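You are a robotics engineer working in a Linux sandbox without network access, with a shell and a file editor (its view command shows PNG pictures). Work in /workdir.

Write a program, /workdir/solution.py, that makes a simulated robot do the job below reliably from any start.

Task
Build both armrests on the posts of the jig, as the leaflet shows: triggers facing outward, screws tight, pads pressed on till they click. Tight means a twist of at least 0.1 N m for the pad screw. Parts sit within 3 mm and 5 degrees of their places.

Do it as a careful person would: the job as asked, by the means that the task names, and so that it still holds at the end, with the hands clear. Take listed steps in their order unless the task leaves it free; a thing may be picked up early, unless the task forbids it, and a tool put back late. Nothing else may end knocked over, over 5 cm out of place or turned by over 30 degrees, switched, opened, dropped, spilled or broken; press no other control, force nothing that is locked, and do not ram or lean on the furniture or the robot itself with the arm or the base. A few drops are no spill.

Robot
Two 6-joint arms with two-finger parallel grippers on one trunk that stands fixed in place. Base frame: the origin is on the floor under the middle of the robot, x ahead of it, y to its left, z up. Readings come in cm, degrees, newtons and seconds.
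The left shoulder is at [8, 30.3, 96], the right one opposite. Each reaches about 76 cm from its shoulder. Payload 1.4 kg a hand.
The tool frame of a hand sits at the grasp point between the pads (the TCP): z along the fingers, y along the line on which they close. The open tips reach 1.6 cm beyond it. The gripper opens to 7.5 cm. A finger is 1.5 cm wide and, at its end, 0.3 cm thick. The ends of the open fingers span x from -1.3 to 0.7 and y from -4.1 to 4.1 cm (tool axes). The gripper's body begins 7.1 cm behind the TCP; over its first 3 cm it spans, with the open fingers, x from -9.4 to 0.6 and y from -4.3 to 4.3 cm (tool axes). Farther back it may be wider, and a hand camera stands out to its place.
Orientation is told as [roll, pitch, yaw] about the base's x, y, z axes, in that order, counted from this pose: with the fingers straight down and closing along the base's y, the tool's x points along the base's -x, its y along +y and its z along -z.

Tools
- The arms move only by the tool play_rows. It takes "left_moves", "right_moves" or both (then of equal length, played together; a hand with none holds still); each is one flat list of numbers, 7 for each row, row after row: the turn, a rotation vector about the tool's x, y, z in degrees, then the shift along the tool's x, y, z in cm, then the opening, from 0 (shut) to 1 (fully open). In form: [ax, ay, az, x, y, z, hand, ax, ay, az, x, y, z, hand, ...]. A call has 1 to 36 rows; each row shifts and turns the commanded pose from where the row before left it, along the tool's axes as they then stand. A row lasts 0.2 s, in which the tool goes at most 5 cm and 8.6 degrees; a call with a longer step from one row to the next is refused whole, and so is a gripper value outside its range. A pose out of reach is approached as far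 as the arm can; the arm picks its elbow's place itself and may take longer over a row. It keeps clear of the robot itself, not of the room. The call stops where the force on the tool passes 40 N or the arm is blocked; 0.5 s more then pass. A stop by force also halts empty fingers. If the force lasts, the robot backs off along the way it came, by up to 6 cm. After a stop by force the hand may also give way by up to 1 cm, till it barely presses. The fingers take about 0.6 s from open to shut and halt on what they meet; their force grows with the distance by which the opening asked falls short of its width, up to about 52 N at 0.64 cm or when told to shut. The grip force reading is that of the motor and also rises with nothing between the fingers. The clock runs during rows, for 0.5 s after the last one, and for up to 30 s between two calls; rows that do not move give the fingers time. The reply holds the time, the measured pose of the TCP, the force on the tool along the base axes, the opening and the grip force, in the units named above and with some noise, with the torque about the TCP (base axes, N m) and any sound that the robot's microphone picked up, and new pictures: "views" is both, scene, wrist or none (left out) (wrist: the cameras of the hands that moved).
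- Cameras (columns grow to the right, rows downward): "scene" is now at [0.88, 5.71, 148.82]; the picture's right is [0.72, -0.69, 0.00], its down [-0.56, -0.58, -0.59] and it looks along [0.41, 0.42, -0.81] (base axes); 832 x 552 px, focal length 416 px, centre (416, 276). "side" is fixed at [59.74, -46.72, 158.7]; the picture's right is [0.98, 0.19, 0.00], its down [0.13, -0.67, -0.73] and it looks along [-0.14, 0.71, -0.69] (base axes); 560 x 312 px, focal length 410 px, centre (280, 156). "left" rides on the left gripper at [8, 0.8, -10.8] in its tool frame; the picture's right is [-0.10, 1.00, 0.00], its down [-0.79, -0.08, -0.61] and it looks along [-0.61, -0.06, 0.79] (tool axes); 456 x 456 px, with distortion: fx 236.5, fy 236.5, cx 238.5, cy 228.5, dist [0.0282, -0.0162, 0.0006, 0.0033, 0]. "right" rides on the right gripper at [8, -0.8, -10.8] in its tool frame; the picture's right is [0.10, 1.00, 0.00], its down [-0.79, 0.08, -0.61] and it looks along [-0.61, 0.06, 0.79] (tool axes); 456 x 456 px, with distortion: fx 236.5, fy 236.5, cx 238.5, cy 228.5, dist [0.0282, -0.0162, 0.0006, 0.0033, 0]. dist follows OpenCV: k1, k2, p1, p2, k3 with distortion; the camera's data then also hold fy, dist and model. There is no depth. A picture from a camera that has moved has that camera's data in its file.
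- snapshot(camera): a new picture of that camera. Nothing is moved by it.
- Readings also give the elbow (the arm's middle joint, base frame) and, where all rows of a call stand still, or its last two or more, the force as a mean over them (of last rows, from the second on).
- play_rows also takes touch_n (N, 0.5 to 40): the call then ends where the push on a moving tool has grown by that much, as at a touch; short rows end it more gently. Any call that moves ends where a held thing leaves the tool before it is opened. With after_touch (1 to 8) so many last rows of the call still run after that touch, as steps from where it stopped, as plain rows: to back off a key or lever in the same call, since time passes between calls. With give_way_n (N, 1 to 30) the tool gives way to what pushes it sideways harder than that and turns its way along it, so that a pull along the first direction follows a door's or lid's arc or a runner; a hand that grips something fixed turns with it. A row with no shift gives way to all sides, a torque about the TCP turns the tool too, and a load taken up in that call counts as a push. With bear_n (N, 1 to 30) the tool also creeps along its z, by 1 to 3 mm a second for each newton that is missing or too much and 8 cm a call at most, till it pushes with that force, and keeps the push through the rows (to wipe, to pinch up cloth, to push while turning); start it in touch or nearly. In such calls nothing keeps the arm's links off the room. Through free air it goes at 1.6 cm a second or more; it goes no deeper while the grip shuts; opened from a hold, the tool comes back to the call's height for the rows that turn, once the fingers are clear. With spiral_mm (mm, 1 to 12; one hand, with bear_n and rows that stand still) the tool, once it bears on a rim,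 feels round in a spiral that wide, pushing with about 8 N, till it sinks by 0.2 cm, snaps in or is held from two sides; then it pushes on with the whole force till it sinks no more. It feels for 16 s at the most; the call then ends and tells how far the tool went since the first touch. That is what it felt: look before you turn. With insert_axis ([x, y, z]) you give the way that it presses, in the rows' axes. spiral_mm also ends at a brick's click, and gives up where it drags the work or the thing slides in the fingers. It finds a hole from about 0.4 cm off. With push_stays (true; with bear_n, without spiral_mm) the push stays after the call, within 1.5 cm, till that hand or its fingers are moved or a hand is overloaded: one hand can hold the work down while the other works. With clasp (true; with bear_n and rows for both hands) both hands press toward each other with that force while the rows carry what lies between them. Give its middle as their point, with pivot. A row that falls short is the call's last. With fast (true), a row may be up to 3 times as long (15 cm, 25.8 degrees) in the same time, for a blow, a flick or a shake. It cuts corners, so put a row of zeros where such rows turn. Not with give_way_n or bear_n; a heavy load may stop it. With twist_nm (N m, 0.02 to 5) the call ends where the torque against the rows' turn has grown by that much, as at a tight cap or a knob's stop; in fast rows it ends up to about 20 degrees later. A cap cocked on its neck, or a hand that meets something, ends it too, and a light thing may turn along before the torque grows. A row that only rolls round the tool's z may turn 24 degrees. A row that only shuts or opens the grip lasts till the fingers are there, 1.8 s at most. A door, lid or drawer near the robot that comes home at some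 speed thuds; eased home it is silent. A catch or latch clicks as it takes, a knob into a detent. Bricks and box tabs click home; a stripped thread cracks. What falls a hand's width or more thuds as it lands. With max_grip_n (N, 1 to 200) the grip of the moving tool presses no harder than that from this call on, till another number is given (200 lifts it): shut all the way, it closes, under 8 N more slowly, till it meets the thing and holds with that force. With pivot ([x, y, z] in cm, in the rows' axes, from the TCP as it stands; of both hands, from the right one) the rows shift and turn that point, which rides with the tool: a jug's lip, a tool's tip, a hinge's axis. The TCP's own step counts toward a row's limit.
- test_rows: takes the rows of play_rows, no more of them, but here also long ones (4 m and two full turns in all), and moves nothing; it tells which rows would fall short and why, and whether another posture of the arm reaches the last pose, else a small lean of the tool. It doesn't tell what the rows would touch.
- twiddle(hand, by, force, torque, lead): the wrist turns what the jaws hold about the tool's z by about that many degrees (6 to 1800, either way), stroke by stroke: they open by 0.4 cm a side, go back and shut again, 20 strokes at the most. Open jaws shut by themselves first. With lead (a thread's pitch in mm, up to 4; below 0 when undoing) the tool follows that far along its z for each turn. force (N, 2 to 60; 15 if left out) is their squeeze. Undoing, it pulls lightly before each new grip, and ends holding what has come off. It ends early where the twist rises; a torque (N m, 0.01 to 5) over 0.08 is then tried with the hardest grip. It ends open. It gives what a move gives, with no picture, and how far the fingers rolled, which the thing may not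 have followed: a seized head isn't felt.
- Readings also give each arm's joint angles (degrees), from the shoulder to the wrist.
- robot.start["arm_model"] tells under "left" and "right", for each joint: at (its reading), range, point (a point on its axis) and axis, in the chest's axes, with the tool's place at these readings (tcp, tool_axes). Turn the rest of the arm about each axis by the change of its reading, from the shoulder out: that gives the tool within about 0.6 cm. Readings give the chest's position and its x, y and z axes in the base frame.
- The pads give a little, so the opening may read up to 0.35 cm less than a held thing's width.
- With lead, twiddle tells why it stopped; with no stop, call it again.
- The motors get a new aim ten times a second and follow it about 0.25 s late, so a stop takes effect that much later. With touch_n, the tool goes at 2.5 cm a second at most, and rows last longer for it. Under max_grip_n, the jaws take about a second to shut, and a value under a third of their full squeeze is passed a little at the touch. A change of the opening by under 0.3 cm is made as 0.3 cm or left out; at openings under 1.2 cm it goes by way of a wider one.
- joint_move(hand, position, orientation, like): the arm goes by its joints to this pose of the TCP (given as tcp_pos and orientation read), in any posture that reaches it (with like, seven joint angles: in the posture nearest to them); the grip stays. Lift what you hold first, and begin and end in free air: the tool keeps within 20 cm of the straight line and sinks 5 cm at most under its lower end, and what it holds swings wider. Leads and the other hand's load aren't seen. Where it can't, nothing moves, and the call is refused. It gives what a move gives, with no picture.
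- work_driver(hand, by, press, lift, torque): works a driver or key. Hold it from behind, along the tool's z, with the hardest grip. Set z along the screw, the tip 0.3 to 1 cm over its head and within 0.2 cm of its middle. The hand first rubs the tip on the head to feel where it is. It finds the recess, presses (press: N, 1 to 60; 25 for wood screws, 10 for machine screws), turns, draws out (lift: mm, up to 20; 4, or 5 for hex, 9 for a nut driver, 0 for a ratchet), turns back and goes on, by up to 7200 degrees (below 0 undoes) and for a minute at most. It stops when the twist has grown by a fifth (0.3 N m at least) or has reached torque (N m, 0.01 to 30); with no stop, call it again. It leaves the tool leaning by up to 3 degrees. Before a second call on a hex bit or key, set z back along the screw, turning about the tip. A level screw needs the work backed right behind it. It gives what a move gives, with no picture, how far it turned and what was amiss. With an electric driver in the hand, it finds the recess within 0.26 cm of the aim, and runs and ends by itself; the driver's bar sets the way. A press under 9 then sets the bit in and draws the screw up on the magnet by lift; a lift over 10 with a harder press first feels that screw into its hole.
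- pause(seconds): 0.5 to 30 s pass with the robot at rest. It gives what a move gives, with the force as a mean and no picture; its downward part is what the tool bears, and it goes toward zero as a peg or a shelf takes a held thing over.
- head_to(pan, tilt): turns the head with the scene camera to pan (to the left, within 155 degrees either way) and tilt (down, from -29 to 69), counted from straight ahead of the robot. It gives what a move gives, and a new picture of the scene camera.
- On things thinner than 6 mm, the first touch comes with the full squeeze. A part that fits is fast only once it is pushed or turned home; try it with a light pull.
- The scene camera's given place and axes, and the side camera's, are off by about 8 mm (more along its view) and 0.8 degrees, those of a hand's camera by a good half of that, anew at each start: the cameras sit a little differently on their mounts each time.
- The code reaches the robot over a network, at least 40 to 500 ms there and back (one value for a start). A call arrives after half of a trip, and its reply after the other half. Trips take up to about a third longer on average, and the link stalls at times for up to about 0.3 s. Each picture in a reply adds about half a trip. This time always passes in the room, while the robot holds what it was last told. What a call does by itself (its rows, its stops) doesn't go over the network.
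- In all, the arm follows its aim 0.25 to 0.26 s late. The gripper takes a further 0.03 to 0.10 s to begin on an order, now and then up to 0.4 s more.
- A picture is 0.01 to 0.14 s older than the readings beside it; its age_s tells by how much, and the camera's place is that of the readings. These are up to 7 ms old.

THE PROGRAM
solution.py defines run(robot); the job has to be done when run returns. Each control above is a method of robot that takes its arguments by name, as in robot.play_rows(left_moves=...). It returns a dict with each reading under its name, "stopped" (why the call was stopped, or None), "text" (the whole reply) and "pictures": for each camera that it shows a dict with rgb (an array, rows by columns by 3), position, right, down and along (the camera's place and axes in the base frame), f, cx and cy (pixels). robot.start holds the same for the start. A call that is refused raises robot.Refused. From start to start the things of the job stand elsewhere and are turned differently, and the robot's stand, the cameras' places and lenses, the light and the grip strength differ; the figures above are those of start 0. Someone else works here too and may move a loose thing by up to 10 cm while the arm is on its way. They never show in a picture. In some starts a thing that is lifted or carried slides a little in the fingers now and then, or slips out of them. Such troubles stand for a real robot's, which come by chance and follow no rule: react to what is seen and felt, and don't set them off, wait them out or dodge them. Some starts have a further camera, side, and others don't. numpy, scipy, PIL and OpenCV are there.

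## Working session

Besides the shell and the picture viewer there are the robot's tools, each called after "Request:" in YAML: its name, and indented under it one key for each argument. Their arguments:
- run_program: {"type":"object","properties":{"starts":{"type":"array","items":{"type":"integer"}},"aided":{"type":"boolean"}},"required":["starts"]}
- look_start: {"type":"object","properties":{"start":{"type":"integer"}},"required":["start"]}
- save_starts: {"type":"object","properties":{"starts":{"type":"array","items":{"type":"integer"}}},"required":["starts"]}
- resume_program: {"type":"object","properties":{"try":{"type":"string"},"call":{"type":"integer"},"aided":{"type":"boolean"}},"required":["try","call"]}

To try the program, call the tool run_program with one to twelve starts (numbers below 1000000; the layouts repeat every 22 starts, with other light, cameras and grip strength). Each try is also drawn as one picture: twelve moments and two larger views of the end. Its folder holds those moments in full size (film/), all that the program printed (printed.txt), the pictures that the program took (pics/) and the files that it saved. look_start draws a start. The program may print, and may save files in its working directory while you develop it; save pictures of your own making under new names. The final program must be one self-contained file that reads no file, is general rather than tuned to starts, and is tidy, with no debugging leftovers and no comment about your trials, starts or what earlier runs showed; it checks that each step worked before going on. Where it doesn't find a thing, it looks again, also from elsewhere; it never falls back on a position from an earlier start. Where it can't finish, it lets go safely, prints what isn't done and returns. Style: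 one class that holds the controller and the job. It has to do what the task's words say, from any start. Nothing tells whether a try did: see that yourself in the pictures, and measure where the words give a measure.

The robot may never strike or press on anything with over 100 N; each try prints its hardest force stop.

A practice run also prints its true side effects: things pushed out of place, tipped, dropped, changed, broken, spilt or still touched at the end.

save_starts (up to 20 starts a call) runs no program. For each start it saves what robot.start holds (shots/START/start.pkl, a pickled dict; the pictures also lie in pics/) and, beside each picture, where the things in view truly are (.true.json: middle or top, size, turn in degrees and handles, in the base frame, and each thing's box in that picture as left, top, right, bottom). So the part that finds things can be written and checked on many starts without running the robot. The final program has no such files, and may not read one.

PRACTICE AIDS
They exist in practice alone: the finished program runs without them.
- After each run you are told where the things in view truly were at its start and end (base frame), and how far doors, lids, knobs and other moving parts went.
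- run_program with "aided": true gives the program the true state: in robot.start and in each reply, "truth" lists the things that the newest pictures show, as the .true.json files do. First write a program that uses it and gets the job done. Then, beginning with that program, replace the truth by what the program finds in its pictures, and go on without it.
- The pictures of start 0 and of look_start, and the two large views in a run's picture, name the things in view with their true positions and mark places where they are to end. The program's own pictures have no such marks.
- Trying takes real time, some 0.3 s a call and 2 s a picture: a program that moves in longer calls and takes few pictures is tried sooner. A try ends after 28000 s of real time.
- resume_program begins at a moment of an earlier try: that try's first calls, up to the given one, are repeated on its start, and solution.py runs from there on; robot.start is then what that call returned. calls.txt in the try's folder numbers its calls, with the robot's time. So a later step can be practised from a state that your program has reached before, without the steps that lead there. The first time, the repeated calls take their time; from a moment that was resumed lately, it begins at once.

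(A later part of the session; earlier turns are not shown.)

```bash
cd /workdir; d=$(ls -d runs/063* | tail -1); grep -E "^[0-9]+ X|FAILED|TROUBLE|Error" $d/notes.txt | sed -E 's/(-?)0\./\1./g' | cut -c1-200
```

```text
585 X radial [-.22 .98]
599 X .30 0 1 .35 probed [-.06 .35 1.43] [-.03 .30 1.40] t1 plate [.10 -.00] 0 | scrubbed [-.15 .39 1.43] [-.13 .40 1.40] t1 plate [.10 -.00] 0
616 X .30 0 2 .35 probed [.08 .06 .74] [.10 .00 .60] t0 plate [.30 .10] 7 | scrubbed [.05 .14 .58] [.00 .10 .60] t1 plate [.30 .20] 7
633 X 0 .25 1 .35 probed [-.32 -.00 1.30] [-.20 -.10 1.10] t2 plate [.20 -.00] 7 | scrubbed [-.17 -.12 .81] [.00 -.10 .60] t1 plate [.30 -.20] 5
650 X 0 -.25 2 .35 probed [.13 .34 1.45] [.20 .20 1.40] t1 plate [.30 -.10] 5 | scrubbed [.27 .21 1.36] [.40 .10 1.40] t1 plate [.30 -.00] 5
664 X .20 -.20 1.50 .35 probed [.16 .46 1.35] [.20 .30 1.40] t1 plate [.30 -.00] 5 | scrubbed [.13 .34 1.29] [.20 .20 1.40] t1 plate [.30 -.00] 5
684 X .45 0 1.50 .50 probed [-.28 .88 1.38] [-.20 .80 1.40] t1 plate [.30 -.00] 5 | scrubbed [-.14 .29 1.28] [-.10 .30 1.40] t2 plate [.30 -.00] 5
696 X -.60 0 1.50 .50 probed [.09 -.43 1.41] [.10 -.40 1.40] t1 plate [.30 -.00] 5 | scrubbed [.08 -.41 1.38] [.10 -.40 1.40] t1 plate [.30 -.00] 5
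712 X .10 0 1.50 .30 probed [-.17 .52 1.41] [-.10 .50 1.40] t1 plate [.20 -.00] 5 | scrubbed [.00 -.05 .66] [.10 .00 .60] t0 plate [.30 -.10] 3
731 X .10 0 .70 .30 probed [-.16 .43 1.40] [-.20 .40 1.40] t3 plate [.20 -.00] 4 | scrubbed [.06 -.08 .81] [.00 .10 .70] t5 plate [.10 .10] 3
739 TROUBLE the screw is not in the fingers
764 X radial [-.19 -.98]
778 X .30 0 1 .35 probed [-.00 .08 .75] [.10 -.00 .70] t3 plate [-.00 .10] 0 | scrubbed [-.00 -.06 .55] [.00 -.10 .60] t1 plate [.00 .00] 0
796 X .30 0 2 .35 probed [.05 -.01 .71] [.00 .10 .60] t1 plate [-.00 .10] 0 | scrubbed [-.12 -.08 .50] [.00 -.10 .60] t1 plate [.00 .00] 0
810 X 0 .25 1 .35 probed [.16 -.17 1.17] [.20 -.00 1.10] t2 plate [-.00 .10] 0 | scrubbed [.19 -.17 1.11] [.30 -.00 1.10] t2 plate [.10 .00] 1
827 X 0 -.25 2 .35 probed [-.34 -.14 1.45] [-.30 -.30 1.40] t2 plate [.10 .00] 1 | scrubbed [-.30 .08 1.32] [-.20 -.10 1.40] t2 plate [.10 .00] 1
841 X .20 -.20 1.50 .35 probed [-.33 -.09 1.33] [-.30 -.10 1.40] t2 plate [.10 .00] 1 | scrubbed [-.31 -.17 1.33] [-.20 -.20 1.40] t2 plate [.10 .00] 1
858 X .45 0 1.50 .50 probed [-.20 -.48 1.48] [-.20 -.40 1.40] t2 plate [.10 .00] 1 | scrubbed [-.19 -.39 1.10] [-.20 -.30 1.10] t1 plate [-.10 -.10] -1
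875 X -.60 0 1.50 .50 probed [-.03 .35 1.40] [.00 .40 1.40] t2 plate [-.10 -.20] -1 | scrubbed [.05 .56 1.27] [.00 .50 1.40] t1 plate [-.10 -.20] -1
895 X .10 0 1.50 .30 probed [.06 -.08 .58] [-.06 .00 .60] t0 plate [-.10 -.10] -1 | scrubbed [-.05 -.09 .50] [.00 -.10 .60] t1 plate [-.10 -.20] -1
908 X .10 0 .70 .30 probed [.03 .00 .70] [.00 -.00 .60] t0 plate [.00 -.10] 0 | scrubbed [.02 -.13 .63] [.00 -.10 .60] t0 plate [-.10 -.20] -1
925 X -.12 0 1.50 .30 probed [-.02 .05 .82] [.10 .10 .80] t2 plate [.00 .00] 0 | scrubbed [-.01 .06 .59] [.00 -.00 .60] t0 plate [.00 .00] 0
944 X .30 .15 1.50 .45 probed [-.11 -.76 1.42] [.00 -.60 1.40] t2 plate [.00 -.10] 0 | scrubbed [.09 -.06 .58] [.00 -.00 .60] t0 plate [.00 .00] 1
```

```bash
cd /workdir && wc -l src/*.py && cat solution.py && cat dev.json && cat mk.py
```

```text
   212 src/a_geo.py
   150 src/b1_shapes.py
    89 src/b2_models.py
   268 src/b3_vision.py
   155 src/b4_detect.py
   350 src/c_motion.py
   321 src/d_look.py
    94 src/e_plan.py
   443 src/f_job.py
   159 src/g_main.py
  2241 total
import sys;sys.path.insert(0,'/workdir')
from x16 import run
{"real":4200,"troubles":4}
"""Builds final.py from src/, without the development notes."""
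import ast,glob,re
src=''.join(open(f).read() for f in sorted(glob.glob('/workdir/src/*.py')))
tree=ast.parse(src);lines=src.split('\n');drop=set()
for n in ast.walk(tree):
    if isinstance(n,ast.Expr) and isinstance(n.value,ast.Call) and isinstance(n.value.func,ast.Attribute) and n.value.func.attr in('note','checkpoint'):
        drop|=set(range(n.lineno-1,n.end_lineno))
body='\n'.join(l for k,l in enumerate(lines) if k not in drop).rstrip('\n')
head='''"""Builds both armrests on the posts of the jig.

The head camera finds the jig and the parts, and pictures of the jig calibrate the arms and their cameras. One hand
brings each part to its seat while the cameras of both hands watch it. The electric driver tightens the screws till its
clutch clicks, and the pads are pressed on till they snap home.
"""
'''
out=head+body+'\n\n\ndef run(robot):\n    ArmrestBuilder(robot).run()\n'
compile(out,'final.py','exec');open('/workdir/final.py','w').write(out);print(len(out.split('\n')),'lines')
```

```bash
cd /workdir && cat src/c_motion.py
```

```text
class ArmrestBuilder:
    def __init__(self, robot):
        self.robot = robot
        self.random = np.random.default_rng(0)
        self.reply = robot.start
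        self.things, self.sounds, self.posts, self.doubtful = [], [], [], []
        self.driver, self.counted, self.setbacks, self.last_seen = None, False, 0, np.zeros(3)
        self.arms = {name: Record(name=name, side=side, nominal=Record(side=side, base=shift(6, 30 * side, 96)),
                                  base=shift(6, 30 * side, 96), offset=np.zeros(6), backlash=BACKLASH,
                                  slack=np.zeros(6), load=np.zeros(6), friction=np.ones(6), read=None, held=None, grip=None,
                                  opening=min(robot.start[name + '_opening'], FULL_OPENING))
                     for name, side in SIDES.items()}
        self.take_readings(robot.start)
        for arm in self.arms.values():
            arm.aim, arm.usual_base = arm.read.copy(), arm.base
            arm.lens = make_view(robot.start['pictures'][arm.name], None, [])
            arm.mount = arm.given_mount = inv(arm.read_pose) @ picture_pose(robot.start['pictures'][arm.name])

    # ------------------------------------------------------------ readings

    def call(self, control, **arguments):
        reply = getattr(self.robot, control)(**arguments)
        if 'left_tcp_pos' in reply:
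            self.take_readings(reply)
        self.sounds += [line for line in reply['text'].split('\n') if line.startswith('heard')]
        return reply

    def take_readings(self, reply):
        self.reply = reply
        for arm in self.arms.values():
            roll, pitch, yaw = reply[arm.name + '_orientation']
            arm.read_pose = shift(*reply[arm.name + '_tcp_pos']) @ rot(Z, yaw) @ rot(Y, pitch) @ rot(X, roll) @ FINGERS_DOWN
            coarse = np.delete(reply[arm.name + '_joint angles'], 2)
            weights = np.array([6, 6, 6, 1, 1, 1])
            misses = to_step(inv(forward(arm.nominal, coarse + NUDGES)) @ arm.read_pose) * weights
            slope = (misses[0] - misses[1:]).T / NUDGES.max()
            read = coarse + np.linalg.solve(slope.T @ slope + np.eye(6), slope.T @ misses[0])
            if arm.read is not None:
                arm.slack = np.clip(arm.slack - (read - arm.read), -arm.backlash, arm.backlash)
            arm.read = read
            arm.width = reply[arm.name + '_opening']
            if arm.held:
                arm.held.pose = self.tool(arm) @ arm.grip

    def joints(self, arm):
        return arm.read + arm.offset + arm.slack

    def tool(self, arm):
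        return forward(arm, self.joints(arm))

    def other(self, arm):
        return self.arms['right' if arm.name == 'left' else 'left']

    # ------------------------------------------------------------ collisions

    def obstacles(self, ignore=()):
        frames, halves = [], []
        for thing in self.things:
            if not any(thing is t for t in ignore):
                for box in np.reshape(getattr(thing, 'boxes', None) or BOXES[thing.kind], (-1, 3, 2)):
                    frames.append(inv(thing.pose @ shift(*box.mean(1))))
                    halves.append((box[:, 1] - box[:, 0]) / 2)
        return frames, halves

    def body(self, arm, q, opening):
        """Spheres on the hand, and spheres on the links of the arm."""
        poses = link_poses(arm, q)
        links = np.concatenate([place_beads(pose, spheres) for pose, spheres in zip(poses, ARM)], -2)
        return place_beads(poses[3], hand_beads(opening)), links

    def clearance(self, arm, q, opening=None, ignore=(), table=True, load=True, partner=True, spare=0):
        """Gap between the arm at joint angles q (..., 6) and everything else; spare is given up of the allowance round its bulky parts."""
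        hand, links = self.body(arm, q, arm.width if opening is None else opening)
        if arm.held and load:
            hand = np.concatenate([hand, place_beads(forward(arm, q) @ arm.grip, box_beads(BOXES[arm.held.kind]))], -2)
        spheres = np.concatenate([hand, links], -2)
        spheres[..., 3] = np.maximum(spheres[..., 3] - spare, 0)
        gap = box_gap(spheres, *self.obstacles([arm.held, *ignore]))
        bulky = spheres if table else spheres[..., 2 * len(FINGER):2 * len(FINGER) + len(PALM), :]
        gap = np.minimum(gap, (bulky[..., 2] - bulky[..., 3]).min(-1) - TABLE)
        commanded = place_beads(forward(arm.nominal, q - arm.offset), BULK)
        gap = np.minimum(gap, box_gap(commanded, *TRUNK))
        if partner:
            gap = np.minimum(gap, self.apart(arm, q, self.joints(self.other(arm))))
        return gap

    def apart(self, arm, q, other_q):
        """Gap between the arm at joint angles q (..., 6) and the other arm at other_q."""
        ours, theirs = self.outline(arm, q)[..., None, :], self.outline(self.other(arm), other_q)
        return (norm(ours[..., :3] - theirs[:, :3]) - ours[..., 3] - theirs[:, 3]).min((-1, -2))

    def outline(self, arm, q):
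        """A few large spheres round a whole arm, to keep the two arms apart."""
        poses = link_poses(arm, q)
        hand = np.array([[0, 0, 0, 3], [-1.5, 0, -3.5, 4.5], [-2, 0, -7, 6], [-7, 0, -7, 6], [-4.4, 0, -13, 4.5],
                         [3, 0, -12, 2.5], [8.7, 0, -12, 3]])
        return np.concatenate([place_beads(pose, spheres) for pose, spheres in zip(poses, ARM + [hand])], -2)

    def headroom(self):
        """How high over the table the hands travel: above any loose part, wherever it may have been put."""
        return 4.0 if self.posts and not self.open_seats('column') else 9.7

    # ------------------------------------------------------------ moving

    def play(self, arm, aims, hold=0, **options):
        """Send commanded joint angles to the arm as rows; returns the last reply."""
        rows, last = [], arm.aim
        for aim in np.clip(aims, *(LIMITS + [-2.6, 2.6]).T):
            for count in itertools.count(1):
                poses = forward(arm.nominal, np.linspace(last, aim, count + 1))
                steps = to_step(inv(poses[:-1]) @ poses[1:])
                if norm(steps[:, :3]).max() < 4.8 and norm(steps[:, 3:]).max() < 8.4:
                    break
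            rows += [[*step[3:], *step[:3]] for step in steps]
            last = aim
        rows += [[0] * 6] * hold
        for first in range(0, len(rows), 36):
            moves = [float(v) for row in rows[first:first + 36] for v in (*row, arm.opening / FULL_OPENING)]
            extra = {k: v for k, v in options.items() if k != 'views' or first + 36 >= len(rows)}
            reply = self.call('play_rows', **{arm.name + '_moves': moves}, **extra)
            if reply['stopped'] or 'out of reach' in reply['text']:
                arm.aim, arm.load = arm.read.copy(), np.zeros(6)
                reply['stopped'] = reply['stopped'] or 'out of reach'
                if 'left the tool' in reply['stopped'] and arm.held:
                    self.lose(arm)
                return reply
        arm.aim = np.array(last)
        return reply

    def lose(self, arm):
        thing, arm.held = arm.held, None
        if thing is self.driver:
            thing.pose = self.holder.pose @ DRIVER_STOWED
        else:
            self.forget(thing)
        raise Trouble('the %s is not in the fingers' % thing.kind)

    def lead(self, arm, q, push=None):
        """How far the command has to lie beyond the joints to bear what is held, and for a push: a point of the tool and its force."""
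        torques = joint_torques(arm, q, *push) if push else np.zeros(6)
        if arm.held:
            part = PARTS[arm.held.kind]
            torques += joint_torques(arm, q, apply(arm.grip, part.middle), [0, 0, part.weight])
        return torques / STIFFNESS

    def bear(self, arm, q, point, force):
        """With the joints at q, push down at a point of the tool. The push lasts till the next move."""
        arm.load = self.lead(arm, q, (point, [0, 0, -force]))
        return self.play(arm, [q - arm.offset + arm.load])

    def lean(self, arm, goal, point, force, rows=5, stay=5):
        """Ease toward a tool pose against whatever is touched, with a force at a point of the tool and a slight tremor."""
        q = inverse(arm, goal)
        if joint_room(q) < -3:
            raise Trouble('a pose is out of reach')
        arm.load = self.lead(arm, q, (point, force))
        aims = np.linspace(arm.aim, q - arm.offset + arm.load, rows + 1)
        aims = [*aims[1:], *[aims[-1]] * stay]
        sizes = ([0.75] * len(aims) + TREMOR)[-len(aims):]
        return self.play(arm, [aim + (-1) ** k * sizes[k] * WRIST for k, aim in enumerate(aims)])

    def drive(self, arm, path, learn=0.8, shake=True, push=None, widen=0.5, **options):
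        """Move through true joint angles. The large joints are led by their friction; a slight tremor frees the wrist of its own."""
        aims, last, way, shaken = [], self.joints(arm), np.zeros(6), WRIST & shake
        rest = arm.read + np.clip(arm.aim - arm.load - arm.read, -0.5, 0.5)
        for q in path:
            moving = (abs(q - last) > 0.03) | shaken
            way, last = np.where(moving, np.copysign(1, q - last), way), np.where(moving, q, last)
            arm.load = self.lead(arm, last, push)
            friction = arm.friction * (FRICTION_PLAY + FRICTION_BY_REACH * norm((forward(arm, last) - arm.base)[:2, 3]))
            slack_aim = np.where(way == 0, rest, last - arm.offset + way * arm.backlash) + arm.load
            aims.append(slack_aim + way * friction * ~shaken)
        aims += [aims[-1]] * 2 + [slack_aim] * (len(TREMOR) - 3 if shake else 1)
        sizes = [0.75] * (len(aims) - len(TREMOR)) + TREMOR
        reply = self.play(arm, [aim + (-1) ** k * sizes[k] * shaken for k, aim in enumerate(aims)], **options)
        if reply['stopped']:
            # The sag under the driver's weight can pass for a blocked arm.
            if not (arm.held is self.driver is not None and 'blocked;' in reply['stopped'] and abs(last - self.joints(arm)).max() < 8):
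                raise Trouble('the %s arm was stopped: %s' % (arm.name, reply['stopped']))
            if self.play(arm, [slack_aim])['stopped']:
                learn = 0
        arm.last_move = Record(way=way, goal=last, friction=friction)
        self.learn(arm, learn, widen)

    def learn(self, arm, share=0.8, widen=0.5):
        """Make up for a share of the last move's miss from now on; widen is the part of it that is put down to friction."""
        move = arm.last_move
        short = share * move.way * (move.goal - self.joints(arm))
        wider = np.clip(arm.friction * (1 + widen * ~WRIST * short / move.friction), 0.7, 1.4) / arm.friction
        arm.friction = arm.friction * wider
        arm.aim = arm.aim - move.way * (short - (wider - 1) * move.friction)

    def line_joints(self, arm, goal, start=None, step=1.0):
        start = self.tool(arm) if start is None else start
        turn = to_step(inv(start) @ goal)
        count = int(1 + max(norm(turn[:3]) / step, norm(turn[3:]) / (3 * step)))
        return inverse(arm, np.array([start @ from_step(turn * k / count) for k in range(1, count + 1)]))

    def line(self, arm, goal, step=1.0, **options):
        path = self.line_joints(arm, goal, step=step)
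        if joint_room(path).min() < -3:
            raise Trouble('a straight move is out of reach')
        self.drive(arm, path, **options)

    def route(self, arm, goal, attempts=150, margin=2.5):
        """Joint angles of a free way to goal, if need be from two trees that grow toward each other; None if none is found."""
        start = self.joints(arm)
        opening = max(arm.opening, arm.width)
        ends, headroom = self.clearance(arm, np.array([start, goal]), opening), self.headroom()

        def free(a, b):
            q = np.linspace(a, b, int(2 + abs(b - a) @ [0.8, 0.8, 0.6, 0.3, 0.25, 0.15] / 1.5))
            tools = forward(arm, np.vstack([q, start, goal]))
            heights, ways = altitude(tools), tools[:-2, None, :3, 3] - tools[-2:, :3, 3]
            floor = (heights[-2:] - 2.5 / margin + 0.3 * margin * norm(ways[..., :2])).min(1)
            need = (ends - 0.25 / margin + 0.1 * margin * norm(ways)).min(1)
            return (heights[:-2] >= np.minimum(floor, headroom)).all() and (self.clearance(arm, q, opening) >= np.minimum(need, margin)).all()

        def ladder(q):
            ways, tool = [[q]], forward(arm, q)
            rungs = [inverse(arm, shift(z=headroom + 1 - altitude(tool)) @ tool)] * int(altitude(tool) < headroom)
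            for shoulder, elbow in ((q[1] - 6, q[2] - 2), (q[1] - 12, q[2] + 2), (q[1] - 22, q[2] + 10), PARKED[1:3]):
                rungs.append(np.clip([q[0], shoulder, elbow, q[1:4].sum() - shoulder - elbow - 3, *q[4:]], *LIMITS.T))
            for rung in rungs:
                if joint_room(rung) >= 0 and free(ways[-1][-1], rung):
                    ways.append(ways[-1] + [rung])
            return ways

        def shortened(way):
            k = 0
            while k < len(way) - 2:
                if free(way[k], way[k + 2]):
                    del way[k + 1]
                else:
                    k += 1
            return way[1:]

        if free(start, goal):
            return [goal]
        trees = [ladder(start), ladder(goal)]
        for k in range(max(map(len, trees))):
            near, far = (tree[min(k, len(tree) - 1)] for tree in trees)
            if k and free(near[-1], far[-1]):
                return shortened(near + far[::-1])
        for attempt in range(attempts):
            near, far = trees[attempt % 2], trees[1 - attempt % 2]
            wish = start + (goal - start) * self.random.random() + self.random.normal([0, -10, 0, 0, 0, 0], [15, 20, 20, 25, 20, 30])
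            branch = min(near, key=lambda way: norm(way[-1] - wish))
            node = branch[-1] + (wish - branch[-1]) * min(1, self.random.uniform(8, 45) / norm(wish - branch[-1]))
            if joint_room(node) > 0 and free(branch[-1], node):
                near.append(branch + [node])
                facing = min(far, key=lambda way: norm(way[-1] - node))
                if free(node, facing[-1]):
                    return shortened((near[-1] + facing[::-1])[::-1 if attempt % 2 else 1])
        return None

    def travel(self, arm, goal, **options):
        """Go through free air to joint angles or to a tool pose."""
        arm.base = arm.usual_base
        goal = inverse(arm, goal) if goal.ndim == 2 else goal
        if joint_room(goal) < -3:
            raise Trouble('a pose is out of reach')
        if not self.other(arm).held and self.apart(arm, goal, self.joints(self.other(arm))) < 3.5 - 2 * (not arm.held):
            self.park(self.other(arm))
        way = self.route(arm, goal)
        if way is None:
            way = self.route(arm, goal, 150, 1.5) or self.route(arm, goal, 300, 0.6)
            if way is None:
                raise Trouble('no free way for the %s arm' % arm.name)
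            self.note('NARROW', arm.name, self.joints(arm), goal)
            corners = [self.joints(arm)] + way
            way = [q for a, b in zip(corners, way) for q in np.linspace(a, b, int(2 + norm(b - a) / 3))[1:]]
        before = way[-2] if len(way) > 1 else self.joints(arm)
        ease = goal + (before - goal) * min(1, 2 / (norm(before - goal) + 1e-6))
        self.drive(arm, way[:-1] + [ease, goal], learn=1, shake=False, widen=0, **options)

    def shoulder_arc(self, arm, point):
        """The way that a point of the tool goes for each degree of the shoulder joint."""
        spots = apply(forward(arm, self.joints(arm) + NUDGES[[0, 2]]), point)
        return (spots[1] - spots[0]) / NUDGES.max()

    def settle(self, arm, goal, point, low, high, tolerance=0.05, tries=10, turn=1.2):
        """Hold a point of the tool between two heights over its place at the goal pose, so that the shoulder joint alone lowers it there."""
        arc = self.shoulder_arc(arm, point)
        wanted = apply(goal, point) + (low + high) / 2 * arc / arc[2]
        tolerances = np.array([tolerance, tolerance, (high - low) / 2, 1.2, 1.2, turn])

        def error(q):
            pose = forward(arm, q)
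            miss = wanted - apply(pose, point)
            lean = Rotation.from_matrix(goal[:3, :3] @ pose[:3, :3].T).as_rotvec(degrees=True)
            return np.r_[miss[:2] - miss[2] * arc[:2] / arc[2], miss[2], lean] / tolerances

        for _ in range(tries):
            q = self.joints(arm)
            miss = error(q)
            self.note('  settle', miss * tolerances, q)
            if abs(miss).max() < 1:
                return True
            slope = np.array([miss - error(q + nudge) for nudge in NUDGES[1:]]).T / NUDGES.max()
            for large in ([], [0], [2], [0, 2], [1], [0, 1], [1, 2], [0, 1, 2]):
                used, change = large + [3, 4, 5], np.zeros(6)
                change[used] = np.linalg.solve(slope[:, used].T @ slope[:, used] + 0.05 * np.eye(len(used)), slope[:, used].T @ miss)
                if abs(miss - slope @ change).max() < (0.5 if large else 0.9):
                    break
            self.drive(arm, [q + change])
        return abs(error(self.joints(arm))).max() < 1

    def dip(self, arm, point, depth):
        """Lower a point of the tool with the shoulder joint alone; returns how far it went."""
        before, turn = apply(self.tool(arm), point)[2], -depth / self.shoulder_arc(arm, point)[2]
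        self.drive(arm, self.joints(arm) + np.outer([0.33, 0.67, 1], [0, turn, 0, 0, 0, 0]), learn=0, shake=False)
        return before - apply(self.tool(arm), point)[2]

    def probe(self, arm, point, depth, clear):
        """Lower a point of the tool by depth, or till it rests on something and the wrist yields. The first part of the way is clear."""
        sunk, extra, wrist = 0, 0, arm.read[3:5]
        for _ in range(7):
            sunk += self.dip(arm, point, depth - sunk + extra)
            yielded = abs(arm.read[3:5] - wrist).max()
            self.note('  probe', depth, sunk, extra, arm.read[3:5] - wrist, arm.friction[1])
            if yielded > (0.22 if sunk > clear else 0.5):
                return
            if extra == 0 and not clear < sunk < depth:
                self.learn(arm)
            else:
                extra += 0.2
            if sunk > depth - 0.1 or extra > 0.9:
                return

    def scrub(self, arm, point, spots, force):
        """Slide a point of the tool through some places with the shoulder and the wrist alone, bearing down with a force."""
        q, used = self.joints(arm), [1, 3, 4]
        places = apply(forward(arm, q + NUDGES), point)
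        path = np.tile(q, (len(spots), 1))
        path[:, used] += np.linalg.solve((places[1:] - places[0])[used].T / NUDGES.max(), (spots - places[0]).T).T
        self.drive(arm, path, learn=0, shake=False, push=(point, [0, 0, -force]))

    def hoist(self, arm, point, height):
        for _ in range(5):
            if height > 0.12:
                height += self.dip(arm, point, -height)
                self.learn(arm)

    def jaws(self, arm, opening, force=200, **options):
        """Open or shut the fingers with the joints at rest."""
        arm.opening = float(np.clip(opening, 0, FULL_OPENING))
        return self.play(arm, [arm.aim], hold=2, max_grip_n=force, **options)
```

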